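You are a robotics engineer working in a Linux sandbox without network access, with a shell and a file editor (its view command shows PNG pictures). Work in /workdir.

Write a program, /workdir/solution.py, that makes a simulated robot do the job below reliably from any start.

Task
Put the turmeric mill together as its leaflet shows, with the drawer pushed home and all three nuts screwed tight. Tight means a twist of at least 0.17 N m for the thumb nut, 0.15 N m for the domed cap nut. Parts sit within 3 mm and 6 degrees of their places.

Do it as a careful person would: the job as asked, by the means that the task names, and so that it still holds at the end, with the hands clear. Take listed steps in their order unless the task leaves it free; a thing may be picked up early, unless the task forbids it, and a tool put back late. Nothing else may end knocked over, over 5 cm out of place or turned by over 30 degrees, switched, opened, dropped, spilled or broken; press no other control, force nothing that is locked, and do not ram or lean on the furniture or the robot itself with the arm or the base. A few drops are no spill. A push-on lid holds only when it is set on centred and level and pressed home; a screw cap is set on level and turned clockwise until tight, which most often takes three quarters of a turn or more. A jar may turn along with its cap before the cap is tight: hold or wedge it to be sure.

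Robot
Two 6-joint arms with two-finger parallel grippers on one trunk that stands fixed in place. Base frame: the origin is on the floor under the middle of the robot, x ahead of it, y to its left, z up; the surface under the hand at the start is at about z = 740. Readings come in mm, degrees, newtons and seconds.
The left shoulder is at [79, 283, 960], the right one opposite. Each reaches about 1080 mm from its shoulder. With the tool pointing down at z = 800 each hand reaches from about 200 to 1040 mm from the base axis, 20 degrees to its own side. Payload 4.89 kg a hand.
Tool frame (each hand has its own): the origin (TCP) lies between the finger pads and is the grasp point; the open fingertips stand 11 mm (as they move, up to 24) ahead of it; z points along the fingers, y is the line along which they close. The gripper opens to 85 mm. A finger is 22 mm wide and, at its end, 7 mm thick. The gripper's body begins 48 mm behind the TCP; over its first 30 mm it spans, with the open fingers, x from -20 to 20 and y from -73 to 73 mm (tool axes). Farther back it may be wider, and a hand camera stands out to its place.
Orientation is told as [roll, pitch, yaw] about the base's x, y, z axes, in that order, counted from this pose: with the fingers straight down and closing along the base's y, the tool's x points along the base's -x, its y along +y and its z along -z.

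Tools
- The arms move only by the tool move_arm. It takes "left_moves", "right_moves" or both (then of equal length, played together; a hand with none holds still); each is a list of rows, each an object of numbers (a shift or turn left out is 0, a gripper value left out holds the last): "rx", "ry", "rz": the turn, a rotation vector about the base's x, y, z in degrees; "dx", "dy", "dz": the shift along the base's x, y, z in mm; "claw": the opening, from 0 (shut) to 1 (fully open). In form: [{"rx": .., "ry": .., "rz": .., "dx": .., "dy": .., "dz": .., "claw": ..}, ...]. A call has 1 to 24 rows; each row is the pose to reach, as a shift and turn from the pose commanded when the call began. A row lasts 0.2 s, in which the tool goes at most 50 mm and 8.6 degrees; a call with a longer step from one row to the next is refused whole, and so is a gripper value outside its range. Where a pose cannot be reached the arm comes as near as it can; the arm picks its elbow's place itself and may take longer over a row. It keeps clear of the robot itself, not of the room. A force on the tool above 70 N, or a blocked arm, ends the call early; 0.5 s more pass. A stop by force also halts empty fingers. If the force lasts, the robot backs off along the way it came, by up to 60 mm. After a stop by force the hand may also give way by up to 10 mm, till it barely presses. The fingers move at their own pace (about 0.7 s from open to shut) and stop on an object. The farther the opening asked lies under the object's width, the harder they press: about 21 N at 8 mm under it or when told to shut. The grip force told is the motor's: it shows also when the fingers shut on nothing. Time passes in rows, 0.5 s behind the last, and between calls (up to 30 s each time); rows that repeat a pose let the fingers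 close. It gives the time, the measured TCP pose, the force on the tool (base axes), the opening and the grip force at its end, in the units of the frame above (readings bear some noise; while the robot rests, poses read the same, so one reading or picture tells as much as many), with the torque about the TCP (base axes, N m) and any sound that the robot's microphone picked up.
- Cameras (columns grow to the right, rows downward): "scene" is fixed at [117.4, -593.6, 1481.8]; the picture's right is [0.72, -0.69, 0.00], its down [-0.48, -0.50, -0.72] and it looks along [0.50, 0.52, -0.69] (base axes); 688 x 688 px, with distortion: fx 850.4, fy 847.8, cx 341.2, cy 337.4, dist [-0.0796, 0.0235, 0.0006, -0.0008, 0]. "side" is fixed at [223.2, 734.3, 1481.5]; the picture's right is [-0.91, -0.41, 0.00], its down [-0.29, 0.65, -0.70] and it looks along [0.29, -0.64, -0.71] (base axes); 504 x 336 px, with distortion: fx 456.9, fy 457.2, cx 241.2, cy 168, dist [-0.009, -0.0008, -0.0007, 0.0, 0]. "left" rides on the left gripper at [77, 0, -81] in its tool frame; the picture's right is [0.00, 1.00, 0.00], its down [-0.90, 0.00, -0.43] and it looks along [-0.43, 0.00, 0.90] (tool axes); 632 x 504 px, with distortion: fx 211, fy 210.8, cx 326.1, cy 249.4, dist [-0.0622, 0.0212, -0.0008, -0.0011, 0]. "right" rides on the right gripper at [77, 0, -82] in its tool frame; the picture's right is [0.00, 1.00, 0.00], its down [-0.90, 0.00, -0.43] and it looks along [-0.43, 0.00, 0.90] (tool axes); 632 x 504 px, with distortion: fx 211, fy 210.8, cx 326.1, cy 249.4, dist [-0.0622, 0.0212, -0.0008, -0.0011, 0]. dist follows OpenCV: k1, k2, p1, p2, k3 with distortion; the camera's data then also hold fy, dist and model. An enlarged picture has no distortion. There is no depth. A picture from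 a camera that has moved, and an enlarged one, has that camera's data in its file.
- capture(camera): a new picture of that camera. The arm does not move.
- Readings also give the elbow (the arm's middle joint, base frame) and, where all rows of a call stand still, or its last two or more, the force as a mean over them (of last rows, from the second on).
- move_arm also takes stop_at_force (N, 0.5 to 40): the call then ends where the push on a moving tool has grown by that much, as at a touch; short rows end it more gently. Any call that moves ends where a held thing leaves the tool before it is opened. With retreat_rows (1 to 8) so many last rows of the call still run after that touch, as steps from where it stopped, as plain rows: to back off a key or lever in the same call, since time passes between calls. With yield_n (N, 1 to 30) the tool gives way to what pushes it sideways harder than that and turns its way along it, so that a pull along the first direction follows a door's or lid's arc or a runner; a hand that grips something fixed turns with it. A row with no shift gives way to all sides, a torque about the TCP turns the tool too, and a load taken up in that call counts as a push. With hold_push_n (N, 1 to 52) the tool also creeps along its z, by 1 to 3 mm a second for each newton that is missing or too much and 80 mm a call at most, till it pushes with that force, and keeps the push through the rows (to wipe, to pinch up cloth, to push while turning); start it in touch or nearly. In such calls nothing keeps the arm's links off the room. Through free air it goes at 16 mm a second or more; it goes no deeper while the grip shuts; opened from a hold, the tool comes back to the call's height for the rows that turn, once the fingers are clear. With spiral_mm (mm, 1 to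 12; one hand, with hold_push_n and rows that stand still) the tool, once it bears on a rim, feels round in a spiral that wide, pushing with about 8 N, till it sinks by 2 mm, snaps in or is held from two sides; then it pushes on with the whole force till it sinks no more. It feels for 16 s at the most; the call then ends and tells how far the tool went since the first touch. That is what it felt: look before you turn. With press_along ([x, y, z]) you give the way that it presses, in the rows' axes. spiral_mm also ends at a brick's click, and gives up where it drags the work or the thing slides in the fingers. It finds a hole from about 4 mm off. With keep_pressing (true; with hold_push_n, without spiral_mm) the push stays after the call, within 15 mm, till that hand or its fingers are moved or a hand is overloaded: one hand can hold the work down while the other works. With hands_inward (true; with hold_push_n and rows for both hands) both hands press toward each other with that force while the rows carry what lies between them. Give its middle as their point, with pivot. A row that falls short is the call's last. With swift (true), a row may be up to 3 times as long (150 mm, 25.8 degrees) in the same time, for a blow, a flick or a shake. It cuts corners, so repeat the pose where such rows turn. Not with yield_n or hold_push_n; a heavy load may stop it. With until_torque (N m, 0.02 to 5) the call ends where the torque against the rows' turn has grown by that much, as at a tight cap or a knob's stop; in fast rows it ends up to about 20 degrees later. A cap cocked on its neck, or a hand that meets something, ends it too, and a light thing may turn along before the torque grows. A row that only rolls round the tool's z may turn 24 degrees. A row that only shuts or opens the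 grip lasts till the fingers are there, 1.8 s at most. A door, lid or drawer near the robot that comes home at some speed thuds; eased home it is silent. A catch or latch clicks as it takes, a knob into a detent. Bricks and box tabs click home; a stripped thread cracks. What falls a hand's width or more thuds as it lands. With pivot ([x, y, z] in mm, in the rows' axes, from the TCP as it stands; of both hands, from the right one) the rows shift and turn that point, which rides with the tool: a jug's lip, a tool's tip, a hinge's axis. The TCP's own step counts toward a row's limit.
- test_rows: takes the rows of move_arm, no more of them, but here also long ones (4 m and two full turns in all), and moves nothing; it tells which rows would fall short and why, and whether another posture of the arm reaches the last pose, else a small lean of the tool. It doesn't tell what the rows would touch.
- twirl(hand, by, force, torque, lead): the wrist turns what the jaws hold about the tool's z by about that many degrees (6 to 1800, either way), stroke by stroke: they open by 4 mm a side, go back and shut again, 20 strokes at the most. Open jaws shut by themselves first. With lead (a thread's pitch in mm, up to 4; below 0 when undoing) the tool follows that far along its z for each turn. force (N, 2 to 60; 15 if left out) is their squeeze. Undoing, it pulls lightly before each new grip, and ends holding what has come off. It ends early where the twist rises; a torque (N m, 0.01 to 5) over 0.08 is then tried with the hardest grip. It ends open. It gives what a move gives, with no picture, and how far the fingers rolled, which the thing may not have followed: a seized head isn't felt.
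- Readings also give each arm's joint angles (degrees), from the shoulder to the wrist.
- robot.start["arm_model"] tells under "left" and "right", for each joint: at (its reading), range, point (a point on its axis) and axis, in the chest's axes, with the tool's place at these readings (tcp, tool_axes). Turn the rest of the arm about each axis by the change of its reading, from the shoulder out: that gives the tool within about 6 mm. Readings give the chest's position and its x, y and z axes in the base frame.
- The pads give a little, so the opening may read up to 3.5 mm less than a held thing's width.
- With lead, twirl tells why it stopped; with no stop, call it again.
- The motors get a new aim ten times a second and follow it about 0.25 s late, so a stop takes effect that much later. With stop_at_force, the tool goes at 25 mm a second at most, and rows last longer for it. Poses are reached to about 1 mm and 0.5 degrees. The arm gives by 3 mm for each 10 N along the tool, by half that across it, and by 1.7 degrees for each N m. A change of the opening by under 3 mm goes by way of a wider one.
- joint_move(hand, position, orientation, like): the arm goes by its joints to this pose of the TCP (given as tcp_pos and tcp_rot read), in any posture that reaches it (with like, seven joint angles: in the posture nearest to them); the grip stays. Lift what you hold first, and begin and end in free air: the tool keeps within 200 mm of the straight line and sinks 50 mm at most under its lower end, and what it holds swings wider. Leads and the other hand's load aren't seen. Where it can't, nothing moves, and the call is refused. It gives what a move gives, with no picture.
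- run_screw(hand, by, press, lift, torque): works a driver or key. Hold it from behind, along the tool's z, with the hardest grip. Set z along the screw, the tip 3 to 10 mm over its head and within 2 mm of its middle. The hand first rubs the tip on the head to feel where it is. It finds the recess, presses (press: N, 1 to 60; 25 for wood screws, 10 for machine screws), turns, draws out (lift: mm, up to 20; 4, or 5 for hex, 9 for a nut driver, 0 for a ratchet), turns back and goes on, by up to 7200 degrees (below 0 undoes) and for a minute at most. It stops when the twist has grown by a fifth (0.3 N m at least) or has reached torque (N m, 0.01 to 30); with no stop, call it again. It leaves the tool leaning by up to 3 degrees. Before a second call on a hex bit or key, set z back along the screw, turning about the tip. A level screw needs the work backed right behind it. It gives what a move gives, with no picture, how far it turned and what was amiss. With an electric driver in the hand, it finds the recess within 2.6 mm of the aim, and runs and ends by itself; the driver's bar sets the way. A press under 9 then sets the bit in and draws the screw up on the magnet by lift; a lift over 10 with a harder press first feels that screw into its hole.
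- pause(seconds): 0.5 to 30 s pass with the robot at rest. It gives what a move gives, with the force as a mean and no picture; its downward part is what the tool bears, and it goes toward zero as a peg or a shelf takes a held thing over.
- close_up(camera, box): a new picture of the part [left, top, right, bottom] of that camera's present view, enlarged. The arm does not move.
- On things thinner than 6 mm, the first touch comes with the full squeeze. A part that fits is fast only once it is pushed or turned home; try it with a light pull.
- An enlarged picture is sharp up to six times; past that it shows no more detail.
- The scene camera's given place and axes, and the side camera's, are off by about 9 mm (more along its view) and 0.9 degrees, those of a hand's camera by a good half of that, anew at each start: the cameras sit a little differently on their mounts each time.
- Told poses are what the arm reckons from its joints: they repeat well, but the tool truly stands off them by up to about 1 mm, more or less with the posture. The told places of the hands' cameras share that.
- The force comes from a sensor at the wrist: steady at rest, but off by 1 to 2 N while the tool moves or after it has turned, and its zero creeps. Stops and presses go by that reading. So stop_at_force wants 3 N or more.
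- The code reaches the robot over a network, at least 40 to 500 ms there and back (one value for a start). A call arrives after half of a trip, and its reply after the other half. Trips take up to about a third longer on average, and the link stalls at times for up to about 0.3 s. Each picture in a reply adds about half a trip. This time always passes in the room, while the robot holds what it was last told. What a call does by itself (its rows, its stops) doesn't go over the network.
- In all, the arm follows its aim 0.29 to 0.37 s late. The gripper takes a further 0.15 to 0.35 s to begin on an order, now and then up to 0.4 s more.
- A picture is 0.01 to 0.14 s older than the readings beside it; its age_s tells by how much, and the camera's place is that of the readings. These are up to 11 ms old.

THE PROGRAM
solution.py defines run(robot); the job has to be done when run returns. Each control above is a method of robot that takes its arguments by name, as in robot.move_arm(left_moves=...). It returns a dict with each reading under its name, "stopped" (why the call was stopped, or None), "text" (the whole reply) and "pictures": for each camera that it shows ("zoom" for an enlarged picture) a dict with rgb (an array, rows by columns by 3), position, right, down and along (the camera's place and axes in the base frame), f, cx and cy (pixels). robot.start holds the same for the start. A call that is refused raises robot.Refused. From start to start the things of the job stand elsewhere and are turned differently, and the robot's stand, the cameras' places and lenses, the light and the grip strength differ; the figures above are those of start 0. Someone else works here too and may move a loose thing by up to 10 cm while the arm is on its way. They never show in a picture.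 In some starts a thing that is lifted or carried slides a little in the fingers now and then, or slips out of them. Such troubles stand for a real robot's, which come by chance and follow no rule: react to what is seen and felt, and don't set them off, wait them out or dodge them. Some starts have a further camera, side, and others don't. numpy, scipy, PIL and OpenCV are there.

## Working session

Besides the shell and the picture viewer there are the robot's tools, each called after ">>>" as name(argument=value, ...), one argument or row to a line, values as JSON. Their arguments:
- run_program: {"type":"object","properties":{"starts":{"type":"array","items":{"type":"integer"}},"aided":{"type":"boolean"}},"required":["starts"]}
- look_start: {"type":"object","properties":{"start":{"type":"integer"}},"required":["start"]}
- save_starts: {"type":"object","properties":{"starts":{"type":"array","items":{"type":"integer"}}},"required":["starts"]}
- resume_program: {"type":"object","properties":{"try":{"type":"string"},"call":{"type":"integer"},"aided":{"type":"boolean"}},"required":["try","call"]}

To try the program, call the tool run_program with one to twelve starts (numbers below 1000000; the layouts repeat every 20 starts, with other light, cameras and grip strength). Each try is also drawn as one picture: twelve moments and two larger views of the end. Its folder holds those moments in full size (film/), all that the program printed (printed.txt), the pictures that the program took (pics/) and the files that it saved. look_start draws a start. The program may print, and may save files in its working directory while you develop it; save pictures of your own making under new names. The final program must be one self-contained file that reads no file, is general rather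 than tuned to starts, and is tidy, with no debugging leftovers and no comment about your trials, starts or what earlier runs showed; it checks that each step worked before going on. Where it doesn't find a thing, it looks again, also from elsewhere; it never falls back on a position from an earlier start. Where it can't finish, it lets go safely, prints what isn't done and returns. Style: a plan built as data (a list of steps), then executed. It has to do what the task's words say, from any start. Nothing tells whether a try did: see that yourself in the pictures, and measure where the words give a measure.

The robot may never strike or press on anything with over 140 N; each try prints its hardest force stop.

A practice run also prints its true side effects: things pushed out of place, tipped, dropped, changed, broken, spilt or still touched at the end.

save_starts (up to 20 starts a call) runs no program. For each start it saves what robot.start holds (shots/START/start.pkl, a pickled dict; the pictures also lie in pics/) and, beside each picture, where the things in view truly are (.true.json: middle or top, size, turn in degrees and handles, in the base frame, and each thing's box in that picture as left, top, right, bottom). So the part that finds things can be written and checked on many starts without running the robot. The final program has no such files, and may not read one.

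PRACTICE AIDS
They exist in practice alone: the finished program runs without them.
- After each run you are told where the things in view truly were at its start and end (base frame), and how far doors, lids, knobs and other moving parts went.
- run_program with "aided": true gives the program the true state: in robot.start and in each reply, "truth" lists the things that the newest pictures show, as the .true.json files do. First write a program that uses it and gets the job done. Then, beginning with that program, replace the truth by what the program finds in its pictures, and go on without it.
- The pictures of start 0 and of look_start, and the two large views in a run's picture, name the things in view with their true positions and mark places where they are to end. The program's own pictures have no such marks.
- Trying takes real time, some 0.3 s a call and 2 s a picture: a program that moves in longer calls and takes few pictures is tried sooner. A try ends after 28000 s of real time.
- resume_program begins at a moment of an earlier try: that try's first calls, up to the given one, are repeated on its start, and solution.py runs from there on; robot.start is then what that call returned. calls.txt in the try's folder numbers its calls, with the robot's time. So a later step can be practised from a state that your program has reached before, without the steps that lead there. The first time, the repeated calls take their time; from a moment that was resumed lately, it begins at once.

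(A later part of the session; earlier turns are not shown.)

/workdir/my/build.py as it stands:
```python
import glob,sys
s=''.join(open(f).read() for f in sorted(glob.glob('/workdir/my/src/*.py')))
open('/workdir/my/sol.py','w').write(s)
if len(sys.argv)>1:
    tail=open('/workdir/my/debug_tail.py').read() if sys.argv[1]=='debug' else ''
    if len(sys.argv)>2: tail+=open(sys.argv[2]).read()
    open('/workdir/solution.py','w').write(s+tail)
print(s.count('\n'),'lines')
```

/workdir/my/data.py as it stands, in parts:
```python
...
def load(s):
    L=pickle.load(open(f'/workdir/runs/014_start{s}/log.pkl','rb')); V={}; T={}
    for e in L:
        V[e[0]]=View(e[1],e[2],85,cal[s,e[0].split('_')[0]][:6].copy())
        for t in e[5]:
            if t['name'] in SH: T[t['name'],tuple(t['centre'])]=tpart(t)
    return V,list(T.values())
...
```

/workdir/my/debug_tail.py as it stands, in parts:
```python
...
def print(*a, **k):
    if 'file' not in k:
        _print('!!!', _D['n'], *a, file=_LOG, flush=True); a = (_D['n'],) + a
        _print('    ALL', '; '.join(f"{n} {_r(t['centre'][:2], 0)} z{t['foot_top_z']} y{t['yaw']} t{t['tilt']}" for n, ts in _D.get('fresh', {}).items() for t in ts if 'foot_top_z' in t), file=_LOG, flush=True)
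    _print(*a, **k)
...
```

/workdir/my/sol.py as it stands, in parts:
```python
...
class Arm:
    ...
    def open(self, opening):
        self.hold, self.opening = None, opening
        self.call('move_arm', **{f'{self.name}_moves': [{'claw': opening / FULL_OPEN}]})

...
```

```bash
cd /workdir/my; cat lg.sh; cat debug_tail.py; cat rd.py; cat mkresume.py
```

```text
#!/bin/bash
# lg.sh RUN from to : compact log
awk -v a=$2 -v b=$3 '{ if ($1 ~ /^[0-9]+$/) n=$1; if (n>=a && n<=b) print }' /workdir/runs/$1/log.txt | grep -v "^[0-9]* close_up" | sed -E "s/\['stopped in row ([0-9]+)[^:]*: (the [a-z]+).*/r\1 \2/; s/\{'stop_at_force': ([0-9.]+)\}/sf\1/; s/\{'until_torque': ([0-9.]+)\}/ut\1/; s/, /,/g; s/  +/ /g; s/(<[a-z_]+<[a-z_]+)<[a-z_]+/\1/" | cut -c1-${4:-200}


# ======================================================================= DEBUG (not in the final file)
import pickle as _pk, sys as _sys, time as _time, io as _io, base64 as _b64, traceback as _tb
_LOG = open('log.txt', 'w'); _D = dict(n=0, truth={}, fresh={}, views=[], stop=None, resume=None, clock=0, inner=0, step='')
_NAMES = {'box': 'mill box', 'drawer': 'mill drawer', 'hopper': 'mill hopper', 'lid': 'hopper lid', 'collar': 'grind collar', 'crank': 'mill crank', 'cap nut': 'domed cap nut'}
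def _log(*a):
    print(*a, file=_LOG, flush=True)
def _r(v, k=1):
    return np.round(np.asarray(v, float), k).tolist()
def _where():
    f, out = _sys._getframe(2), []
    while f:
        if f.f_code.co_name not in ('call', 'attempt', '_attempt', 'run', '_run', '<module>', '<genexpr>', 'wrapped') and 'Pose' in f.f_globals:
            out.append(f.f_code.co_name)
        f = f.f_back
    return '<'.join(out[:4])
class _Proxy:
    def __init__(s, robot):
        s._r, s.start, s.Refused = robot, robot.start, robot.Refused
    def __getattr__(s, name):
        def wrapped(**kw):
            where = _where()
            try:
                r = getattr(s._r, name)(**kw)
            except s.Refused as e:
                _log('REFUSED', name, where, e); raise
            _D['n'] += 1; _D['clock'] = r.get('clock', _D['clock'])
            if 'truth' in r:
                fresh = {}
                for t in r['truth']: fresh.setdefault(t['name'], []).append(t)
                _D['truth'].update(fresh); _D['fresh'] = fresh
            hands = [h for h in ('left', 'right') if h + '_moves' in kw or kw.get('hand') == h] or (['left', 'right'] if name == 'pause' else [])
            if name == 'close_up' or name == 'capture':
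                _log(_D['n'], name, kw, where)
            for h in hands:
                rows = kw.get(h + '_moves', [])
                extra = [l[:110] for l in r['text'].split('\n') if not l.startswith(('left_', 'right_', 'clock', 'chest', 'left j', 'right j'))]
                _log(_D['n'], r['clock'], h[0], where, len(rows), {k: v for k, v in kw.items() if not k.endswith('moves')} or '', r[h + '_tcp_pos'], r[h + '_tcp_rot'], 'F', r[h + '_contact_force'], 'T', r[h + '_ft_torque'], 'w', r[h + '_width'], r[h + '_gripper_force'], 'STOP' if r['stopped'] else '', extra or '')
                arm = _D.get('job') and _D['job'].arms[h == 'right']
                if arm and arm.hold and 'truth' in r:
                    e = _truth(arm.hold.part_at(Pose(np.array(r[h + '_tcp_pos']), r[h + '_tcp_rot'][2])))
                    if e: _log('      held', e)
                if 'truth' in r and _D['step'].startswith(('screw', 'point', 'put the crank')) and 'roll' in where or 'hand_over' in where:
                    names = ['thumb nut'] if 'thumb' in _D['step'] else ['burr shaft', 'mill crank', 'domed cap nut']
                    _log('      T', ' | '.join(f"{t['name'][-5:]} {t['yaw']:.0f} z{t['foot_top_z'][0]:.0f} t{t['tilt']}" for n in names for t in _D['fresh'].get(n, [])))
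            return r
        return wrapped
def _truth(part):
    ts = _D.get('fresh', {}).get(_NAMES.get(part.shape.name, part.shape.name))
    if not ts: return ''
    def foot(t):
        p = at_height(t['centre'], t['foot_top_z'][0]) - (38.5 * heading(t['yaw']) if part.shape is CRANK else 0)
        return p, t
    p, t = min(map(foot, ts), key=lambda o: gap(o[0], part.place))
    dy = wrap(part.yaw - t['yaw'] - 45 * (part.shape is HOPPER), part.shape.period) if part.shape.period else 0
    return f"ERR {_r(part.place - p)} yaw {dy:.1f} tilt {t['tilt']}"
def _wrap(name, show):
    inner = globals()[name]
    def wrapped(*a, **k):
        _D['inner'] += 1
        try: out = inner(*a, **k)
        finally: _D['inner'] -= 1
        if not _D['inner']: _log('   ', name, show(a, out))
        return out
    globals()[name] = wrapped
def _part(p):
    return 'None' if p is None else f'{p.shape.name} {_r(p.place)} yaw {p.yaw:.1f} score {p.score:.2f} {_truth(p)}'
def _keep(view, what):
    _D['views'].append((view.number, {k: v for k, v in vars(view).items() if k in ('focal', 'middle', 'tool', 'tcp', 'opening')}, view.mount.copy(), what))
_wrap('measure', lambda a, o: (_keep(a[0], (a[1].shape.name, a[1].place.copy(), a[1].yaw, _where())), f'{_part(o)} moved {_r(o.place - a[1].place)} {o.yaw - a[1].yaw:.1f}')[1])
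_wrap('find_part', lambda a, o: a[1].name + ' -> ' + _part(o))
_wrap('find_box', lambda a, o: _part(o))
_wrap('calibrate', lambda a, o: f'{_r(o[0], 2)} {_part(o[1])}')
_wrap('opening_contrast', lambda a, o: f'{a[1].yaw:.0f} {o:.2f} {_truth(a[1])}')
_view = Arm.view
def _v(self, window):
    v = _view(self, window); v.number = _D['n']; _keep(v, (self.name, _D.get('fresh'))); return v
Arm.view = _v
def _constants():
    named = {k: v for k, v in globals().items() if isinstance(v, Shape)}
    for i, step in enumerate(PLAN):
        for j, a in enumerate(step[2:]):
            named[f'{step[0]}/{j}'] = a
            if hasattr(a, 'seat'): named[f'{step[0]}/{j}s'] = a.seat
    return named
def _dump(job):
    names = {id(v): k for k, v in _constants().items()}
    class P(_pk.Pickler):
        def persistent_id(s, o):
            if isinstance(o, _Proxy): return 'robot'
            if isinstance(o, View) or (isinstance(o, dict) and ('rgb' in o or 'pictures' in o)): return 'none'
            if isinstance(o, type) and o.__module__ == __name__: return 'class ' + o.__name__
            return names.get(id(o))
    b = _io.BytesIO(); P(b).dump(job); return b.getvalue()
def _load(data, robot):
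    named = _constants()
    class U(_pk.Unpickler):
        def persistent_load(s, k):
            return robot if k == 'robot' else None if k == 'none' else globals()[k[6:]] if k.startswith('class ') else named[k]
    return U(_io.BytesIO(data)).load()
_attempt0 = attempt
class _End(BaseException): pass
def _attempt(job, name, *a):
    _D['job'] = job; _D['step'] = name; action = a[0]
    def traced(*b):
        try: return action(*b)
        except Trouble: raise
        except Exception:
            _log(_tb.format_exc()); raise
    a = (traced,) + a[1:]
    if name == _D['stop']: raise _End()
    _log(f'### {name} @call {_D["n"]} clock {_D["clock"]} cpu {_time.process_time():.0f}')
    try: open(f'state_{_D["n"]}_{name.replace(" ", "_")}.pkl', 'wb').write(_dump(job))
    except Exception as e: _log('no state', repr(e))
    try: return _attempt0(job, name, *a)
    finally: _pk.dump(_D['views'], open('views.pkl', 'wb'))
attempt = _attempt
_print = print
def print(*a, **k):
    if 'file' not in k:
        _print('!!!', _D['n'], *a, file=_LOG, flush=True); a = (_D['n'],) + a
        _print('    ALL', '; '.join(f"{n} {_r(t['centre'][:2], 0)} z{t['foot_top_z']} y{t['yaw']} t{t['tilt']}" for n, ts in _D.get('fresh', {}).items() for t in ts if 'foot_top_z' in t), file=_LOG, flush=True)
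    _print(*a, **k)
_run, _Job = run, Job
def run(robot):
    global Job, PLAN
    robot = _Proxy(robot)
    if _D['resume']:
        _D['n'], name, data, lens = _D['resume']
        job = _load(_b64.b64decode(data), robot)
        readings = dict(robot.start)
        for arm in job.arms:
            arm.readings = {**readings} if arm is job.arms[0] else job.arms[0].readings
            arm.lens = dict(lens[arm.name], rgb=np.zeros((504, 632, 3)))
        job.views = []
        k = [s[0] for s in PLAN].index(name)
        _keepc = _constants(); globals()['_constants'] = lambda: _keepc
        PLAN = PLAN[k:]
        Job = lambda robot: job
        if 'left_tcp_pos' not in readings: job.arms[0].call('pause', seconds=0.5)
    try: _run(robot)
    except _End: print('ended early')
    except Exception:
        _log(_tb.format_exc()); print(_tb.format_exc()[-500:])
    _log('END clock', _D['clock'], 'cpu', _time.process_time())
"""run data: pic(run,call) -> path; view(run,call) -> View; CLI: python3 rd.py [-wN] out cols run:call,call ..."""
import glob,pickle,sys,re,cv2,numpy as np,functools
@functools.cache
def table(run):
    d=f'/workdir/runs/{run}'
    calls=[int(l.split()[0]) for l in open(d+'/log.txt') if re.match(r'\d+ close_up',l)]
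    files=sorted(glob.glob(d+'/pics/*_zoom.png'),key=lambda f:int(f.split('/')[-1].split('_')[0]))
    return dict(zip(calls[::-1],files[::-1]))
def pic(run,call): return table(run)[call]
@functools.cache
def records(run): return pickle.load(open(f'/workdir/runs/{run}/views.pkl','rb'))
def view(run,call,rgb=True):
    import sol
    R=[r for r in records(run) if r[0]==call]; v=sol.View.__new__(sol.View); v.__dict__.update(R[0][1]); v.hand,v.truth=R[0][3]
    v.mount=[r[2] for r in records(run) if r[3][0]==v.hand][-1].copy(); v.guesses=[r[3] for r in R[1:]]
    if rgb: v.rgb=cv2.imread(pic(run,call))[:,:,::-1].copy()
    return v
if __name__=='__main__':
    from mont import mont
    a=sys.argv[1:]; w=480
    if a[0].startswith('-w'): w=int(a[0][2:]); a=a[1:]
    L=[]
    for s in a[2:]:
        r,c=s.split(':')
        for k in c.split(','):
            im=cv2.imread(pic(r,int(k))); cv2.putText(im,f'{r}:{k}',(4,20),0,0.7,(255,0,0),2); L.append(im)
    mont(L,a[0],int(a[1]),w=w,h=int(w*504/632))
"""python3 mkresume.py RUN 'step words' [extra.py] -> builds solution.py for resume_program; prints call number"""
import sys,glob,base64,json,os,re
run,words=sys.argv[1:3]
f=[f for f in glob.glob(f'/workdir/runs/{run}/state_*.pkl') if words.replace(' ','_') in f][0]
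n,name=re.match(r'state_(\d+)_(.*)\.pkl',os.path.basename(f)).groups()
lens={h:dict(f=211,cx=326.1,cy=249.4) for h in('left','right')}
st=run.split('start')[1]
for h in lens:
    for d in sorted(glob.glob(f'/workdir/runs/*_start{st}')):
        if os.path.exists(f'{d}/pics/000_{h}.json'):
            j=json.load(open(f'{d}/pics/000_{h}.json')); lens[h]={k:j[k] for k in('f','cx','cy')}; break
s=f"\n_D['resume']=({n},{name.replace('_',' ')!r},{base64.b64encode(open(f,'rb').read()).decode()!r},{lens})\n"
if len(sys.argv)>3: s+=open(sys.argv[3]).read()
open('/workdir/my/x_resume.py','w').write(s); os.system('python3 /workdir/my/build.py debug /workdir/my/x_resume.py'); print('try',run,'call',n)
```

```bash
cd /workdir/my; ./lg.sh 017_start5 36 60 200 || bash lg.sh 017_start5 36 60 200; echo ------; bash lg.sh 017_start9 26 38 200
```

```text
 measure drawer [423.4,183.9,739.6] yaw 29.2 score 0.98 ERR [-0.6,0.9,-0.4] yaw 0.2 tilt 0 moved [0.2,0.1,0.0] 0.1
37 92.2 l move<pick<fetch 2 [440.3,153.0,850.1] [-0.1,-0.1,-60.9] F [-3.7,-3.5,1.1] T [0.48,-0.68,0.13] w 81.0 0.0 
38 96.2 l move<pick<fetch 15 sf5 [440.9,152.9,775.8] [-0.1,-0.1,-60.9] F [0.6,1.0,0.9] T [-0.16,0.11,0.0] w 81.0 0.0 
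39 98.9 l shut<pick<fetch 1 [440.8,153.0,775.7] [-0.2,-0.1,-61.0] F [0.6,1.1,0.6] T [-0.15,0.11,0.0] w 72.2 24.1 
40 104.2 l move<travel<insert_drawer 20 [608.2,104.3,895.9] [0.0,-0.1,-176.5] F [3.3,2.9,-1.7] T [-0.44,0.66,-0.13] w 72.2 23.5 
 held ERR [0.7,0.5,6.7] yaw -0.5 tilt 4
 measure drawer [642.5,107.4,859.7] yaw -85.4 score 0.16 ERR [-0.5,1.4,6.7] yaw 1.6 tilt 4 moved [-1.2,0.9,0.0] 1.1
 measure box [644.4,107.4,739.6] yaw -86.4 score 0.50 ERR [1.4,0.4,-0.4] yaw -0.4 tilt 0 moved [0.7,0.7,0.0] 0.1
42 107.1 l move<travel<insert_drawer 6 [474.5,96.6,845.8] [-0.1,0.0,-177.5] F [3.4,3.3,-1.2] T [-0.48,0.67,-0.12] w 72.2 23.7 
 held ERR [-0.1,1.1,6.6] yaw 0.6 tilt 4
43 110.4 l move<insert_drawer<traced 11 sf5 [474.3,96.3,793.2] [-0.1,0.1,-177.5] F [0.0,-0.4,-0.6] T [0.06,0.0,0.01] w 72.2 23.6 
 held ERR [-0.3,0.8,6.0] yaw 0.6 tilt 4
44 112.0 l move<insert_drawer<traced 19 sf5 [479.3,96.8,793.1] [-0.1,0.1,-177.5] F [0.1,0.3,-1.0] T [-0.03,0.05,0.0] w 72.2 23.3 STOP r4 the force
 held ERR [0.7,0.3,6.9] yaw 0.6 tilt 5
45 113.5 l move<insert_drawer<traced 2 [473.9,95.8,792.7] [-0.1,0.1,-177.5] F [0.5,0.5,-0.7] T [-0.06,0.11,0.0] w 72.2 23.5 
 held ERR [0.3,0.3,7.5] yaw 0.6 tilt 5
!!! 45 Could not slide the drawer in: the drawer caught on the box.
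 ALL mill box [643.0,107.0] z[740.0,834.0] y-86.0 t0; mill drawer [508.0,98.0] z[749.0,802.0] y-87.0 t5; ring burr [649.0,447.0] z[740.0,770.0] y-37.0 t0; burr shaft [784.0,241.0] z[740.0,866.0] y-60.
46 117.3 l move<travel<set_down 13 [507.1,-79.2,801.0] [0.2,0.0,-132.8] F [-0.5,-0.7,-0.5] T [0.07,-0.09,0.03] w 72.2 23.3 
 held ERR [-0.2,0.7,6.8] yaw 0.3 tilt 5
47 121.4 l move<set_down<recover 15 sf4 [506.8,-79.0,775.7] [0.0,0.1,-132.3] F [0.5,-0.1,1.4] T [-0.06,0.06,-0.01] w 72.2 23.5 STOP r15 the force
 held ERR [-0.7,0.1,-0.5] yaw 0.8 tilt 0
48 123.2 l open<let_go<set_down 1 [507.1,-78.8,775.7] [0.0,0.1,-132.3] F [0.2,0.2,0.2] T [-0.02,0.04,-0.01] w 81.0 0.1 
49 124.8 l move<set_down<recover 3 [507.1,-78.4,850.8] [0.1,0.1,-132.3] F [0.5,0.4,-0.2] T [-0.05,0.06,-0.03] w 81.0 0.1 
50 126.3 l move<travel<pick 2 [506.4,-79.0,850.7] [0.0,0.1,-131.3] F [0.4,0.2,-0.2] T [-0.03,0.04,-0.02] w 81.0 0.0 
 measure drawer [533.9,-54.9,739.6] yaw -41.6 score 0.87 ERR [3.9,-1.9,-0.4] yaw 0.4 tilt 0 moved [4.5,-2.0,0.0] -0.3
52 128.5 l move<pick<fetch 2 [511.2,-81.3,850.7] [0.0,0.1,-131.3] F [-0.1,0.6,-0.4] T [-0.09,0.0,-0.02] w 81.0 0.1 
53 132.8 l move<pick<fetch 16 sf5 [510.6,-80.6,775.5] [0.0,0.1,-131.8] F [0.7,-0.2,0.5] T [0.03,0.09,0.01] w 81.0 0.1 
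54 135.1 l shut<pick<fetch 1 [510.8,-81.0,775.8] [0.0,0.1,-131.8] F [0.3,0.2,0.4] T [0.01,0.06,0.01] w 72.2 23.7 
55 138.3 l move<travel<insert_drawer 11 [609.6,105.5,894.9] [-0.1,-0.1,-176.2] F [1.0,-0.1,-0.4] T [0.01,0.16,-0.03] w 72.2 23.5 
 held ERR [0.2,-1.2,-0.0] yaw -1.2 tilt 0
 measure drawer [645.0,109.1,859.0] yaw -84.2 score 0.15 ERR [1.0,0.1,-0.0] yaw 0.8 tilt 0 moved [0.8,1.4,0.0] 2.2
!!! 56 Could not slide the drawer in: the drawer has slid in the fingers.
 ALL mill box [643.0,107.0] z[740.0,834.0] y-86.0 t0; mill drawer [644.0,109.0] z[859.0,902.0] y-85.0 t0; ring burr [649.0,447.0] z[740.0,770.0] y-37.0 t0; burr shaft [784.0,241.0] z[740.0,866.0] y-60
57 143.6 l move<travel<set_down 16 [671.6,252.6,800.4] [0.1,0.1,-86.3] F [-1.5,-1.6,0.6] T [0.23,-0.27,0.08] w 72.2 23.8 
 held ERR [1.4,0.2,0.5] yaw -1.3 tilt 0
58 147.4 l move<set_down<recover 14 sf4 [671.8,252.8,776.0] [0.0,0.1,-86.3] F [-0.5,0.4,0.6] T [-0.06,-0.08,-0.01] w 72.2 23.9 STOP r14 the force
 held ERR [0.6,0.4,0.1] yaw -1.3 tilt 0
59 149.6 l open<let_go<set_down 1 [671.8,252.8,776.0] [0.0,0.1,-86.3] F [0.0,0.2,-0.1] T [-0.03,-0.01,-0.01] w 81.0 0.0 
60 151.3 l move<set_down<recover 3 [672.0,252.7,851.1] [0.1,0.1,-86.3] F [-0.5,-0.2,-0.4] T [0.02,-0.08,-0.03] w 81.0 0.1 
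------
26 55.0 l move<travel<pick 17 [574.4,64.3,852.1] [0.1,0.1,-2.0] F [0.3,0.2,0.5] T [-0.01,0.05,0.0] w 81.4 0.2 
 measure drawer [539.0,65.1,740.3] yaw 87.9 score 0.96 ERR [-1.0,0.1,0.3] yaw -0.1 tilt 0 moved [-0.7,-0.7,0.0] 0.0
28 56.3 l move<pick<fetch 2 [574.2,63.5,851.3] [0.1,0.1,-2.0] F [0.1,0.3,0.2] T [-0.04,0.01,-0.01] w 81.4 0.0 
29 60.2 l move<pick<fetch 16 sf5 [573.7,63.8,776.0] [0.1,0.1,-2.0] F [-0.2,-0.2,-0.1] T [0.02,0.0,0.01] w 81.4 0.0 
30 62.1 l shut<pick<fetch 1 [573.6,63.8,776.3] [0.1,0.1,-2.0] F [-0.3,-0.1,0.0] T [0.0,-0.03,0.01] w 72.0 31.6 
31 67.6 l move<travel<insert_drawer 24 [449.7,-49.8,894.3] [0.0,0.2,-155.4] F [0.2,2.3,0.6] T [-0.24,0.03,0.05] w 72.0 31.3 
 held ERR [1.3,0.6,0.6] yaw 0.6 tilt 0
32 69.3 l move<travel<insert_drawer 4 [431.4,-67.2,896.1] [0.0,0.1,-178.8] F [0.6,1.8,0.6] T [-0.14,0.1,0.05] w 72.0 31.2 
 held ERR [1.1,-0.5,1.4] yaw 0.2 tilt 0
 measure drawer [466.4,-66.1,860.4] yaw -88.9 score 0.14 ERR [1.4,-0.1,1.4] yaw 0.1 tilt 0 moved [0.3,0.3,0.0] -0.2
 measure box [466.8,-67.0,740.3] yaw -88.4 score 0.77 ERR [-0.2,-0.0,0.3] yaw 0.6 tilt 0 moved [0.6,-0.7,0.0] 0.3
34 71.7 l move<travel<insert_drawer 7 [295.4,-71.8,845.7] [0.0,0.0,-178.3] F [-0.1,1.6,1.3] T [-0.12,0.0,0.05] w 72.0 31.4 
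 held ERR [1.4,0.6,1.0] yaw -0.5 tilt 0
35 74.6 l move<insert_drawer<traced 11 sf5 [296.1,-72.6,793.6] [0.0,0.0,-178.3] F [0.3,0.7,-0.5] T [-0.13,0.05,0.0] w 72.0 31.8 
 held ERR [1.1,0.8,0.9] yaw -0.5 tilt 0
36 76.7 l move<insert_drawer<traced 19 sf5 [320.8,-73.0,797.4] [0.2,0.1,-178.3] F [-1.1,-0.7,11.4] T [-0.09,-0.11,-0.01] w 29.9 3.1 STOP r8 the held
 held ERR [21.8,-5.6,21.7] yaw -0.5 tilt 0
!!! 36 Could not slide the drawer in: the drawer has slipped out of the fingers.
 ALL mill box [467.0,-67.0] z[740.0,834.0] y-89.0 t0; mill drawer [334.0,-66.0] z[740.0,783.0] y-88.0 t0; ring burr [429.0,231.0] z[740.0,770.0] y155.0 t0; burr shaft [647.0,-3.0] z[740.0,866.0] y-69.
37 79.2 l open<recover 1 [321.2,-73.0,797.9] [0.2,0.0,-178.3] F [-0.3,0.1,-0.9] T [0.0,-0.05,0.02] w 82.4 0.1 
38 81.2 l move<recover 6 [319.6,-71.9,975.9] [-0.2,-0.1,-178.3] F [-0.6,-0.7,-0.9] T [0.13,-0.1,-0.02] w 82.4 0.0 
```

```bash
cd /workdir/runs; for r in 017_start*; do grep -B3 -A1 "^!!!.*slipped" $r/log.txt | grep -v "^--" | sed -E "s/^/$r /" | grep -v "held ERR" | awk '{ if ($2=="ALL") next; print }' | cut -c1-260; done
```

```text
017_start10 32 67.9 r shut<pick<fetch<clear_way 1  [652.5, -53.7, 765.5] [0.0, -0.2, 69.9] F [-0.1, 0.1, 0.2] T [-0.02, -0.01, 0.03] w 38.0 41.3  
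017_start10 33 70.7 r move<travel<set_down<clear_way 5  [709.8, -50.3, 789.8] [0.0, -0.2, 69.9] F [-0.6, -0.1, 0.2] T [0.03, -0.08, 0.01] w 0.0 33.8 STOP ['stopped in row 5 (right hand): the held thing left the tool; the commanded pose is now the measured one'
017_start10 !!! 33 Could not slide the drawer in: the collar has slipped out of the fingers.
017_start10 60 133.1 l shut<pick<fetch<fit 1  [785.7, 136.9, 781.5] [0.2, -0.3, -20.1] F [0.6, 0.1, 1.5] T [-0.01, 0.1, 0.01] w 47.2 41.2  
017_start10 61 136.1 l move<travel<insert<fit 16  [569.4, 14.1, 885.7] [0.0, -0.1, -21.6] F [1.7, 1.5, -1.3] T [-0.15, 0.17, -0.01] w 0.0 34.2 STOP ['heard: thud', 'stopped in row 12 (left hand): the held thing left the tool; the commanded pose is now the meas
017_start10 !!! 61 Could not set the ring burr in: the ring burr has slipped out of the fingers.
017_start12 203 409.9 r shut<pick<fetch<tighten 1  [416.4, -93.7, 769.3] [0.1, 0.1, -0.1] F [0.0, -0.4, 0.2] T [0.06, 0.04, -0.02] w 22.8 20.8  
017_start12 204 412.3 r move<travel<insert<tighten 24  [442.4, -94.2, 941.1] [-0.1, 0.0, 17.4] F [-0.2, 0.9, 0.0] T [-0.17, -0.03, 0.02] w 0.0 17.5 STOP ['heard: thud', 'stopped in row 9 (right hand): the held thing left the tool; the commanded pose is now the
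017_start12 !!! 204 Could not screw the second thumb nut tight: the thumb nut has slipped out of the fingers.
017_start17 50 133.3 l shut<pick<fetch<fit 1  [497.2, 100.9, 782.4] [0.0, 0.0, -179.8] F [0.0, 0.2, -0.2] T [-0.03, 0.0, 0.02] w 47.7 29.5  
017_start17 51 135.8 l move<travel<insert<fit 11  [577.6, 27.3, 893.5] [-0.4, -0.2, -177.7] F [0.0, 0.0, -0.7] T [0.01, -0.02, -0.01] w 0.0 23.1 STOP ['stopped in row 9 (left hand): the held thing left the tool; the commanded pose is now the measured one']
017_start17 !!! 51 Could not set the ring burr in: the ring burr has slipped out of the fingers.
017_start3 86 209.3 r shut<pick<fetch<fit 1  [808.8, -52.0, 837.6] [0.1, 0.1, -0.1] F [-0.6, -1.3, 0.3] T [0.14, -0.09, -0.01] w 12.0 32.8  
017_start3 87 211.4 r move<travel<insert<fit 11  [778.6, -65.0, 943.3] [0.2, -0.1, 0.5] F [-0.2, -1.6, -0.5] T [0.21, -0.05, -0.01] w 0.0 24.4 STOP ['stopped in row 7 (right hand): the held thing left the tool; the commanded pose is now the measured one']
017_start3 !!! 87 Could not stand the burr shaft in it: the burr shaft has slipped out of the fingers.
017_start5 201 477.5 r shut<pick<fetch<tighten 1  [817.8, 58.5, 769.4] [-0.1, 0.0, -19.3] F [0.0, -0.3, 0.2] T [0.02, 0.01, 0.01] w 23.7 24.4  
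017_start5 202 479.9 r move<travel<insert<tighten 24  [815.1, 57.9, 911.3] [0.0, -0.1, -13.6] F [0.0, 0.5, 0.6] T [-0.08, -0.02, -0.01] w 0.0 17.1 STOP ['stopped in row 8 (right hand): the held thing left the tool; the commanded pose is now the measured one']
017_start5 !!! 202 Could not screw the second thumb nut tight: the thumb nut has slipped out of the fingers.
017_start5 350 812.1 r shut<pick<fetch<tighten 1  [817.1, -93.7, 768.4] [0.0, 0.1, 90.0] F [-0.1, 0.1, 0.1] T [0.02, 0.01, 0.01] w 24.1 23.6  
017_start5 351 815.8 r move<travel<insert<tighten 17  [690.9, 51.6, 969.3] [-0.2, 0.1, 132.2] F [1.9, 0.6, -1.6] T [-0.15, 0.18, -0.03] w 0.0 18.5 STOP ['heard: thud', 'stopped in row 14 (right hand): the held thing left the tool; the commanded pose is now the
017_start5 !!! 351 Could not screw the cap nut tight: the cap nut has slipped out of the fingers.
017_start7 285 623.6 l shut<pick<fetch<fit_crank 1  [706.3, 227.9, 765.7] [-0.3, 0.1, 117.4] F [0.0, -0.1, -0.1] T [-0.01, -0.07, 0.03] w 14.0 33.0  
017_start7 286 625.6 l move<travel<insert<fit_crank 24  [706.5, 228.2, 964.6] [-0.5, 0.2, 117.2] F [0.3, -0.1, -0.9] T [0.0, 0.05, 0.01] w 0.0 26.1 STOP ['stopped in row 7 (left hand): the held thing left the tool; the commanded pose is now the measured one']
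017_start7 !!! 286 Could not put the crank on: the crank has slipped out of the fingers.
017_start7 298 648.0 l shut<pick<fetch<fit_crank 1  [718.6, 217.9, 766.6] [0.1, 0.0, 114.1] F [-0.2, 0.0, -0.6] T [0.01, -0.02, -0.01] w 14.0 32.6  
017_start7 299 651.4 l move<travel<insert<fit_crank 24  [677.6, 172.3, 967.8] [0.0, -0.1, 65.4] F [0.1, -0.6, -0.9] T [0.1, 0.01, 0.02] w 0.0 26.7 STOP ['heard: thud', 'stopped in row 15 (left hand): the held thing left the tool; the commanded pose is now the 
017_start7 !!! 299 Could not put the crank on: the crank has slipped out of the fingers.
017_start7 327 708.0 l shut<pick<fetch<tighten 1  [410.9, 22.9, 767.3] [-0.1, -0.1, -20.0] F [-0.5, 0.0, 0.2] T [0.05, -0.06, 0.05] w 23.6 33.0  
017_start7 328 710.3 l move<travel<insert<tighten 24  [416.1, 24.4, 969.8] [0.1, -0.2, -14.9] F [-0.8, 0.4, -0.2] T [-0.01, -0.11, 0.01] w 0.0 25.7 STOP ['heard: thud', 'stopped in row 9 (left hand): the held thing left the tool; the commanded pose is now the 
017_start7 !!! 328 Could not screw the cap nut tight: the cap nut has slipped out of the fingers.
017_start8 76 147.8 l shut<pick<fetch<fit 1  [788.1, 92.8, 836.7] [-0.2, 0.2, -0.1] F [1.0, -0.2, 0.1] T [0.06, 0.13, 0.02] w 12.0 42.8  
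017_start8 77 149.8 l move<travel<insert<fit 11  [739.2, 64.7, 939.3] [-0.1, 0.4, 0.2] F [2.1, 1.3, -2.7] T [-0.1, 0.21, 0.0] w 0.0 31.5 STOP ['stopped in row 8 (left hand): the held thing left the tool; the commanded pose is now the measured one']
017_start8 !!! 77 Could not stand the burr shaft in it: the burr shaft has slipped out of the fingers.
017_start9 36 76.7 l move<insert_drawer<traced 19 {'stop_at_force': 5} [320.8, -73.0, 797.4] [0.2, 0.1, -178.3] F [-1.1, -0.7, 11.4] T [-0.09, -0.11, -0.01] w 29.9 3.1 STOP ['stopped in row 8 (left hand): the held thing left the tool; the commanded pose is now
017_start9 !!! 36 Could not slide the drawer in: the drawer has slipped out of the fingers.
```

```bash
cd /workdir/my; bash lg.sh 017_start8 72 112 220
```

```text
72 141.2 l move<travel<pick 5 [786.6,93.1,911.4] [0.4,-0.2,-0.1] F [-0.2,-0.8,-0.2] T [0.11,-0.02,-0.01] w 40.3 0.1 
 measure burr shaft [787.7,92.9,739.4] yaw 0.0 score 0.81 ERR [-0.3,-0.1,-0.6] yaw 0.0 tilt 0 moved [0.5,-0.6,0.0] 0.0
74 142.6 l move<pick<fetch 2 [787.9,93.5,911.1] [0.4,-0.2,-0.1] F [-1.0,-0.1,-0.1] T [0.0,-0.14,-0.01] w 40.3 0.2 
75 146.3 l move<pick<fetch 15 sf5 [788.0,92.7,836.6] [-0.1,0.2,-0.1] F [1.1,-0.7,-0.1] T [0.11,0.15,0.02] w 40.3 0.1 
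76 147.8 l shut<pick<fetch 1 [788.1,92.8,836.7] [-0.2,0.2,-0.1] F [1.0,-0.2,0.1] T [0.06,0.13,0.02] w 12.0 42.8 
77 149.8 l move<travel<insert 11 [739.2,64.7,939.3] [-0.1,0.4,0.2] F [2.1,1.3,-2.7] T [-0.1,0.21,0.0] w 0.0 31.5 STOP r8 the held
 held ERR [-50.1,-27.3,102.1] yaw 0.0 tilt 0
!!! 77 Could not stand the burr shaft in it: the burr shaft has slipped out of the fingers.
 ALL mill box [654.0,14.0] z[740.0,834.0] y-90.0 t0; mill drawer [622.0,14.0] z[752.0,795.0] y-90.0 t0; ring burr [654.0,14.0] z[800.0,830.0] y-168.0 t0; burr shaft [789.0,92.0] z[740.0,866.0] y-104.0 t0; mill hopper [65
78 151.2 l open<recover 1 [740.2,63.8,942.2] [-0.2,0.0,0.0] F [0.7,-0.3,-0.4] T [0.05,0.1,0.0] w 22.1 0.0 
79 152.3 l move<recover 2 [739.7,63.6,983.5] [-0.2,0.0,0.0] F [0.3,-0.1,-1.0] T [0.02,0.03,-0.01] w 22.1 0.1 
80 156.6 l move<travel<park 13 [450.5,469.5,1041.9] [-0.3,-0.1,0.0] F [0.8,-0.5,0.2] T [0.1,0.12,0.0] w 22.1 0.0 
81 160.9 r move<travel<pick 18 [802.0,-42.7,842.2] [0.1,0.2,-70.0] F [1.1,3.0,0.9] T [-0.43,0.19,-0.04] w 31.6 0.0 
 measure crank [811.5,-65.8,740.7] yaw 110.0 score 0.92 ERR [0.3,1.4,0.7] yaw -0.0 tilt 0 moved [0.9,-0.3,0.0] -0.2
83 162.4 r move<pick<make_room 2 [802.8,-42.8,842.1] [0.1,0.2,-70.0] F [0.4,3.1,-0.2] T [-0.44,0.09,-0.04] w 31.6 0.0 
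84 166.3 r move<pick<make_room 16 sf5 [803.0,-43.6,767.1] [0.1,0.2,-70.0] F [-0.2,-0.3,1.0] T [0.06,-0.05,0.0] w 31.6 0.0 
85 167.8 r shut<pick<make_room 1 [803.0,-43.5,766.9] [-0.1,-0.3,-69.9] F [0.2,0.1,0.2] T [0.0,0.04,0.01] w 14.0 43.0 
86 170.8 r move<travel<set_down 11 [800.1,-44.8,791.9] [-0.2,-0.1,-114.9] F [0.3,1.4,-0.1] T [-0.23,0.02,-0.04] w 14.0 42.7 
 held ERR [0.4,1.5,0.5] yaw 0.1 tilt 0
87 174.4 r move<set_down<make_room 14 sf4 [800.1,-45.0,767.0] [-0.1,-0.1,-114.8] F [0.3,0.9,1.4] T [-0.14,0.04,0.01] w 14.0 42.7 STOP r14 the force
 held ERR [0.4,1.3,0.6] yaw 0.2 tilt 0
88 175.7 r open<let_go<set_down 1 [800.1,-45.0,767.0] [-0.2,-0.1,-114.8] F [-0.1,0.0,0.4] T [-0.01,-0.01,-0.01] w 31.9 0.1 
89 177.0 r move<set_down<make_room 3 [800.0,-45.1,842.2] [-0.2,-0.1,-114.8] F [-0.1,-0.1,-0.2] T [0.02,-0.01,-0.01] w 31.9 0.1 
90 179.2 r move<travel<pick 2 [800.1,-45.1,842.1] [0.2,0.1,-115.2] F [0.0,0.1,-0.8] T [0.0,0.01,-0.02] w 31.9 0.1 
 measure crank [790.3,-66.6,740.7] yaw 65.1 score 0.93 ERR [0.5,1.3,0.7] yaw 0.1 tilt 0 moved [0.2,-0.0,0.0] 0.1
92 180.7 r move<pick<make_room 2 [800.1,-45.1,842.1] [0.2,0.1,-115.2] F [0.0,-0.1,-1.2] T [0.03,0.01,-0.02] w 31.9 0.1 
93 184.6 r move<pick<make_room 16 sf5 [800.2,-45.3,767.1] [0.1,0.1,-114.7] F [0.5,0.2,0.9] T [-0.06,0.08,0.02] w 31.9 0.0 
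94 185.9 r shut<pick<make_room 1 [800.3,-45.3,767.2] [0.1,0.1,-114.7] F [0.1,0.4,0.9] T [-0.06,0.01,0.01] w 14.0 42.5 
95 187.1 r move<travel<set_down 2 [800.1,-45.4,791.7] [0.1,0.0,-114.7] F [0.3,0.7,-0.4] T [-0.15,0.06,0.0] w 14.0 42.8 
 held ERR [0.6,1.2,1.3] yaw 0.3 tilt 0
96 190.6 r move<set_down<make_room 14 sf4 [800.5,-45.4,767.3] [0.1,0.2,-114.7] F [-0.3,-0.1,1.3] T [0.05,-0.04,0.03] w 14.0 42.9 STOP r14 the force
 held ERR [-0.0,1.2,0.9] yaw 0.3 tilt 0
97 191.9 r open<let_go<set_down 1 [800.5,-45.5,767.2] [0.1,0.2,-114.7] F [-0.4,-0.2,1.0] T [0.03,-0.08,0.02] w 31.9 0.0 
98 193.2 r move<set_down<make_room 3 [800.3,-45.4,842.5] [0.1,0.1,-115.2] F [-0.1,0.7,0.3] T [-0.09,-0.03,0.01] w 31.9 0.0 
99 195.4 r move<travel<pick 2 [800.0,-44.5,842.4] [0.1,0.1,-115.2] F [-0.4,-1.0,0.9] T [0.15,-0.07,0.0] w 31.9 0.1 
 measure crank [790.4,-67.0,740.7] yaw 65.2 score 0.93 ERR [-0.3,0.9,0.7] yaw 0.2 tilt 0 moved [-0.2,-0.3,0.0] 0.2
101 196.9 r move<pick<make_room 2 [800.3,-45.6,842.3] [0.1,0.1,-114.7] F [-0.3,-0.8,0.5] T [0.11,-0.05,0.01] w 31.9 0.0 
102 200.8 r move<pick<make_room 16 sf5 [800.6,-45.2,766.7] [0.1,0.1,-114.7] F [0.7,0.1,0.2] T [0.01,0.09,0.02] w 31.9 0.0 
103 202.3 r shut<pick<make_room 1 [800.7,-45.2,766.7] [-0.4,-0.1,-114.7] F [0.2,0.1,0.4] T [0.02,0.03,0.03] w 14.0 42.2 
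104 203.5 r move<travel<set_down 2 [800.6,-44.5,791.3] [-0.2,-0.1,-114.7] F [-0.3,0.3,-0.7] T [-0.06,-0.06,0.0] w 14.0 43.2 
 held ERR [0.8,0.5,1.3] yaw 0.3 tilt 0
105 207.2 r move<set_down<make_room 14 sf4 [800.6,-44.5,766.6] [-0.2,-0.1,-114.7] F [0.6,0.4,0.2] T [-0.07,0.1,0.0] w 14.0 43.3 STOP r14 the force
 held ERR [-0.2,0.5,0.6] yaw 0.3 tilt 0
106 208.7 r open<let_go<set_down 1 [800.6,-44.5,766.7] [-0.2,-0.1,-114.7] F [0.6,0.4,0.2] T [-0.04,0.11,0.01] w 31.9 0.0 
107 210.0 r move<set_down<make_room 3 [800.0,-44.6,841.8] [-0.2,-0.1,-114.7] F [0.7,-0.6,-1.0] T [0.08,0.09,0.02] w 31.9 0.1 
108 212.2 r move<travel<pick 2 [801.1,-44.6,841.8] [-0.2,-0.1,-114.7] F [0.4,0.5,-0.5] T [-0.07,0.06,0.0] w 31.9 0.0 
 measure crank [790.5,-66.3,740.7] yaw 65.2 score 0.92 ERR [-0.3,0.6,0.7] yaw 0.2 tilt 0 moved [-0.0,0.1,0.0] -0.0
110 213.6 r move<pick<make_room 2 [801.0,-44.6,841.8] [0.2,0.2,-114.7] F [0.1,-0.1,-0.4] T [0.02,0.01,-0.01] w 31.9 0.2 
111 217.3 r move<pick<make_room 15 sf5 [800.7,-44.5,767.0] [0.2,0.2,-114.7] F [0.0,0.0,1.0] T [0.01,0.02,0.0] w 31.9 0.0 
112 218.8 r shut<pick<make_room 1 [800.8,-44.5,767.0] [0.2,0.2,-114.7] F [1.1,0.2,1.0] T [0.03,0.14,0.01] w 14.0 42.7 
```

```bash
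cd /workdir/my; ls; cat mont.py | head -30; grep -n "close_up" ../runs/017_start12/log.txt | tail -22 | cut -c1-130; grep -n "close_up" ../runs/017_start7/log.txt | tail -12 | cut -c1-130
```

```text
a.jpg
b.jpg
build.py
c.jpg
cal0.pkl
cal0.py
cal1.py
cal2.py
cal3.pkl
cal3.py
col.py
d.jpg
data.py
debug_tail.py
ed.py
geo.py
lay.py
layouts.png
lg.sh
mkresume.py
mock.py
mock_extra.py
mont.py
mount0.pkl
o1
o2
p1.pkl
p2.pkl
probe2.py
probe_lib.py
rd.py
scenes0.jpg
scenes12.jpg
scenes18.jpg
scenes6.jpg
show.py
sol.py
src
strokes.py
t1.py
t10.py
t11.py
t12.py
t2.py
t3.py
t4.py
t5.py
t6.py
t7.py
t8.py
t9.py
truth.txt
vis0.py
x_stop.py
import cv2,numpy as np,sys
def mont(files,out,cols=3,w=632,h=504,rot=False):
    L=[]
    for f in files:
        im=cv2.imread(f) if isinstance(f,str) else f
        if rot: im=im[::-1,::-1]
        k=min(w/im.shape[1],h/im.shape[0]); im=cv2.resize(im,None,fx=k,fy=k,interpolation=cv2.INTER_AREA if k<1 else cv2.INTER_CUBIC)
        c=np.zeros((h,w,3),np.uint8); c[:im.shape[0],:im.shape[1]]=im[:h,:w]
        if isinstance(f,str): cv2.putText(c,f.split('/')[-1][:-4],(4,16),0,0.5,(255,0,0),1)
        L.append(c)
    while len(L)%cols: L.append(np.zeros_like(L[0]))
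    cv2.imwrite(out,np.vstack([np.hstack(L[i:i+cols]) for i in range(0,len(L),cols)]),[cv2.IMWRITE_JPEG_QUALITY,92])
if __name__=='__main__':
    a=sys.argv[1:]; rot='-r' in a; a=[x for x in a if x!='-r']
    w=632
    if a[0].startswith('-w'): w=int(a[0][2:]); a=a[1:]
    mont(a[2:],a[0],int(a[1]),w=w,h=int(w*504/632),rot=rot)
518:300 close_up {'camera': 'right', 'box': [168, 30, 484, 282]} view<_v<more_views<search
521:302 close_up {'camera': 'right', 'box': [259, 188, 386, 289]} view<_v<look_at<pick
524:304 close_up {'camera': 'right', 'box': [168, 30, 484, 282]} view<_v<more_views<search
527:306 close_up {'camera': 'right', 'box': [259, 188, 386, 289]} view<_v<look_at<pick
530:308 close_up {'camera': 'right', 'box': [168, 30, 484, 282]} view<_v<more_views<search
537:312 close_up {'camera': 'right', 'box': [259, 188, 386, 289]} view<_v<look_at<pick
540:314 close_up {'camera': 'right', 'box': [168, 30, 484, 282]} view<_v<more_views<search
543:316 close_up {'camera': 'right', 'box': [168, 30, 484, 282]} view<_v<more_views<search
546:318 close_up {'camera': 'right', 'box': [260, 189, 386, 290]} view<_v<look_at<pick
549:320 close_up {'camera': 'right', 'box': [168, 30, 484, 282]} view<_v<more_views<search
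552:322 close_up {'camera': 'right', 'box': [168, 30, 484, 282]} view<_v<more_views<search
555:324 close_up {'camera': 'right', 'box': [259, 189, 385, 290]} view<_v<look_at<pick
558:326 close_up {'camera': 'right', 'box': [168, 30, 484, 282]} view<_v<more_views<search
561:328 close_up {'camera': 'right', 'box': [260, 189, 386, 290]} view<_v<look_at<pick
564:330 close_up {'camera': 'right', 'box': [168, 30, 484, 282]} view<_v<more_views<search
567:332 close_up {'camera': 'right', 'box': [259, 189, 386, 290]} view<_v<look_at<pick
570:334 close_up {'camera': 'right', 'box': [168, 30, 484, 282]} view<_v<more_views<search
573:336 close_up {'camera': 'right', 'box': [260, 188, 386, 289]} view<_v<look_at<pick
576:338 close_up {'camera': 'right', 'box': [168, 30, 484, 282]} view<_v<more_views<search
579:340 close_up {'camera': 'right', 'box': [259, 189, 386, 290]} view<_v<look_at<pick
582:342 close_up {'camera': 'right', 'box': [168, 30, 484, 282]} view<_v<more_views<search
585:344 close_up {'camera': 'right', 'box': [168, 30, 484, 282]} view<_v<more_views<search
581:324 close_up {'camera': 'left', 'box': [267, 187, 393, 288]} view<_v<look_at<pick
593:332 close_up {'camera': 'left', 'box': [268, 187, 394, 288]} view<_v<look_at<pick
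597:335 close_up {'camera': 'left', 'box': [168, 30, 484, 282]} view<_v<more_views<search
600:337 close_up {'camera': 'left', 'box': [267, 187, 393, 288]} view<_v<look_at<pick
609:343 close_up {'camera': 'left', 'box': [213, 138, 461, 336]} view<_v<look_at<sight
622:350 close_up {'camera': 'left', 'box': [268, 187, 394, 287]} view<_v<look_at<pick
631:356 close_up {'camera': 'left', 'box': [213, 137, 461, 335]} view<_v<look_at<sight
644:363 close_up {'camera': 'left', 'box': [268, 187, 394, 288]} view<_v<look_at<pick
647:365 close_up {'camera': 'left', 'box': [268, 187, 394, 288]} view<_v<look_at<pick
656:371 close_up {'camera': 'left', 'box': [214, 138, 461, 335]} view<_v<look_at<sight
730:408 close_up {'camera': 'left', 'box': [267, 187, 394, 288]} view<_v<look_at<pick
739:414 close_up {'camera': 'left', 'box': [213, 138, 462, 336]} view<_v<look_at<sight
```

```bash
cd /workdir; ls start0 start0/pics; grep -A1 "^!!! 204" runs/017_start12/log.txt | tail -1; grep -A1 "^!!! 328" runs/017_start7/log.txt | tail -1;  grep -A1 "^!!! 351" runs/017_start5/log.txt | tail -1; python3 -c "
import json,glob
j=json.load(open(glob.glob('shots/0/pics/*scene*.true.json')[0] if glob.glob('shots/0/pics/*scene*.true.json') else glob.glob('shots/0/*scene*.true.json')[0]))
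print(json.dumps(j)[:3500])"
```

```text
start0:
pics

start0/pics:
000_left.json
000_left.png
000_right.json
000_right.png
000_scene.json
000_scene.png
000_side.json
000_side.png
    ALL mill box [631.0, -42.0] z[740.0, 834.0] y-90.0 t0; mill drawer [599.0, -42.0] z[752.0, 795.0] y-90.0 t0; ring burr [631.0, -41.0] z[800.0, 830.0] y111.0 t0; burr shaft [631.0, -41.0] z[800.0, 926.0] y-114.0 t0; mill hopper [630.0, -41.0] z[818.0, 870.0] y-91.0 t0; hopper lid [755.0, 305.0] z[740.0, 766.0] y66.0 t0; grind collar [724.0, 97.0] z[740.0, 753.0] y22.0 t0; mill crank [770.0, -106.0] z[740.0, 777.0] y-64.0 t0; thumb nut [376.0, -22.0] z[740.0, 763.0] y-1.0 t90; thumb nut [575.0, 15.0] z[822.0, 838.0] y149.0 t0; domed cap nut [410.0, 43.0] z[740.0, 761.0] y-87.0 t0; day turntable [640.0, -425.0] z[740.0, 794.0] y-90.0 t0
    ALL mill box [543.0, 41.0] z[740.0, 834.0] y-98.0 t0; mill drawer [512.0, 46.0] z[752.0, 795.0] y-98.0 t0; ring burr [543.0, 41.0] z[800.0, 830.0] y60.0 t0; burr shaft [544.0, 42.0] z[800.0, 926.0] y-85.0 t0; mill hopper [543.0, 42.0] z[818.0, 870.0] y-98.0 t0; hopper lid [544.0, 42.0] z[863.0, 889.0] y-120.0 t0; grind collar [543.0, 42.0] z[889.0, 902.0] y-145.0 t0; mill crank [545.0, 3.0] z[903.0, 941.0] y-90.0 t0; thumb nut [495.0, 105.0] z[822.0, 838.0] y-32.0 t0; thumb nut [591.0, -22.0] z[822.0, 838.0] y41.0 t0; domed cap nut [341.0, 112.0] z[735.0, 767.0] y-31.0 t153; mill leaflet [864.0, 71.0] z[740.0, 1005.0] y-94.0 t0; day turntable [590.0, -375.0] z[740.0, 794.0] y-90.0 t0
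    ALL mill box [643.0, 107.0] z[740.0, 834.0] y-87.0 t0; mill drawer [611.0, 105.0] z[752.0, 795.0] y-87.0 t0; ring burr [643.0, 107.0] z[800.0, 830.0] y-34.0 t0; burr shaft [642.0, 106.0] z[800.0, 926.0] y-56.0 t0; mill hopper [644.0, 106.0] z[818.0, 870.0] y-86.0 t0; hopper lid [643.0, 107.0] z[863.0, 889.0] y-111.0 t0; grind collar [642.0, 107.0] z[889.0, 902.0] y-39.0 t0; mill crank [643.0, 145.0] z[903.0, 941.0] y89.0 t1; thumb nut [702.0, 54.0] z[822.0, 838.0] y83.0 t0; thumb nut [584.0, 159.0] z[822.0, 838.0] y-154.0 t0; domed cap nut [693.0, -106.0] z[739.0, 762.0] y-165.0 t177; mill leaflet [963.0, 45.0] z[740.0, 1005.0] y-91.0 t0; day turntable [690.0, -325.0] z[740.0, 794.0] y-90.0 t0
{"time_s": 0.0, "things": [{"name": "mill box", "centre": [568.0, -17.0, 787.0], "size": [150.0, 150.0, 94.0], "yaw": -97.0, "tilt": 0, "foot_top_z": [740.0, 834.0], "box": [195, 276, 366, 439]}, {"name": "mill drawer", "centre": [603.0, 161.0, 761.0], "size": [72.0, 112.0, 43.0], "yaw": -9.0, "tilt": 0, "foot_top_z": [740.0, 783.0], "box": [177, 249, 252, 317]}, {"name": "ring burr", "centre": [437.0, 213.0, 755.0], "size": [48.0, 48.0, 30.0], "yaw": 56.0, "tilt": 0, "foot_top_z": [740.0, 770.0], "box": [67, 303, 109, 344]}, {"name": "burr shaft", "centre": [729.0, 121.0, 803.0], "size": [30.0, 28.0, 126.0], "yaw": -95.0, "tilt": 0, "foot_top_z": [740.0, 866.0], "box": [295, 195, 316, 276]}, {"name": "mill hopper", "centre": [541.0, -196.0, 766.0], "size": [135.0, 135.0, 52.0], "yaw": -96.0, "tilt": 0, "foot_top_z": [740.0, 792.0], "box": [286, 415, 450, 498]}, {"name": "hopper lid", "centre": [547.0, 312.0, 753.0], "size": [82.0, 82.0, 26.0], "yaw": 160.0, "tilt": 0, "foot_top_z": [740.0, 766.0], "box": [91, 240, 150, 278]}, {"name": "grind collar", "centre": [708.0, 204.0, 746.0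], "size": [40.0, 38.0, 13.0], "yaw": -127.0, "tilt": 0, "foot_top_z": [740.0, 753.0], "box": [242, 236, 271, 259]}, {"name": "mill crank", "centre": [701.0, -150.0, 758.0], "size": [101.0, 24.0, 37.0], "yaw": 114.0, "tilt": 0, "foot_top_z": [740.0, 777.0], "box": [396, 347, 475, 398]}, {"name": "thumb nut", "centre": [357.0, -22.0, 748.0], "size": [24.0, 23.0, 16.0], "yaw": 46.0, "tilt": 0, "foot_top_z": [740.0, 756.0], "box": [125, 454, 149, 476]}, {"name": "thumb nut", "centre": [415.0, -140.0, 748.0], "size": [24.0, 23.0, 16.0], "yaw": 44.0, "tilt": 0, "foot_top_z": [740.0, 756.0], "box": [233, 488, 257, 512]}, {"name": "domed cap nut", "centre": [446.0, 17.0, 750.0], "size": [24.0, 23.0, 21.0], "yaw": -54.0, "tilt": 0, "foot_top_z": [740.0, 761.0], "box": [172, 395, 193, 416]}, {"name": "compress cloth", "centre": [773.0, 625.0, 749.0], "corners": [[662.0, 769.0, 741.0], [669.0, 489.0, 741.0], [868.0, 497.0, 741.0], [856.0, 767.0, 744.0]], "top_z": 774.0, "own_corners": [[662.0, 769.0, 741.0], [856.0, 767.0, 744.0], [868.0, 497.0, 741.0], [669.0, 489.0, 741.0]], "lies_open": 0.45}, {"name": "day turntable", "centre": [590.0, -425.0, 767.0], "size": [212.0, 212.0, 54.0], "yaw": -90.0, "tilt": 0, "foot_top_z": [740.0, 794.0], "box": [455, 490, 671, 682]}, {"name": "mill leaflet", "centre": [874.0, -99.0, 873.0], "size": [420.0, 193.0, 265.0], "yaw": -92.0, "tilt": 0, "foot_top_z": [740.0, 1005.0], "box": [338, 78, 698, 421]}]}
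```

```bash
cd /workdir/my; python3 rd.py -w420 a.jpg 3 017_start12:302,300,201 017_start7:337,335,324 && grep -n "close_up" ../runs/017_start5/log.txt | awk -F: '{print $2}' | awk '$1>345{printf "%s ", $1}'; grep  "close_up" ../runs/017_start12/log.txt | awk '$1>195 && $1<225{print $1, $NF}'
```

```text
197 view<_v<look_at<sits
200 view<_v<look_at<pick
208 view<_v<look_at<pick
210 view<_v<more_views<search
212 view<_v<look_at<pick
214 view<_v<more_views<search
216 view<_v<more_views<search
218 view<_v<look_at<pick
220 view<_v<more_views<search
222 view<_v<more_views<search
224 view<_v<look_at<pickTraceback (most recent call last):
  File "/workdir/my/rd.py", line 26, in <module>
    im=cv2.imread(pic(r,int(k))); cv2.putText(im,f'{r}:{k}',(4,20),0,0.7,(255,0,0),2); L.append(im)
                  ~~~^^^^^^^^^^
  File "/workdir/my/rd.py", line 9, in pic
    def pic(run,call): return table(run)[call]
                              ~~~~~~~~~~^^^^^^
KeyError: 201
```

```bash
cd /workdir/my; python3 rd.py -w420 a.jpg 3 017_start12:302,300,200 017_start7:337,335,324
```

```text
(no output)
```

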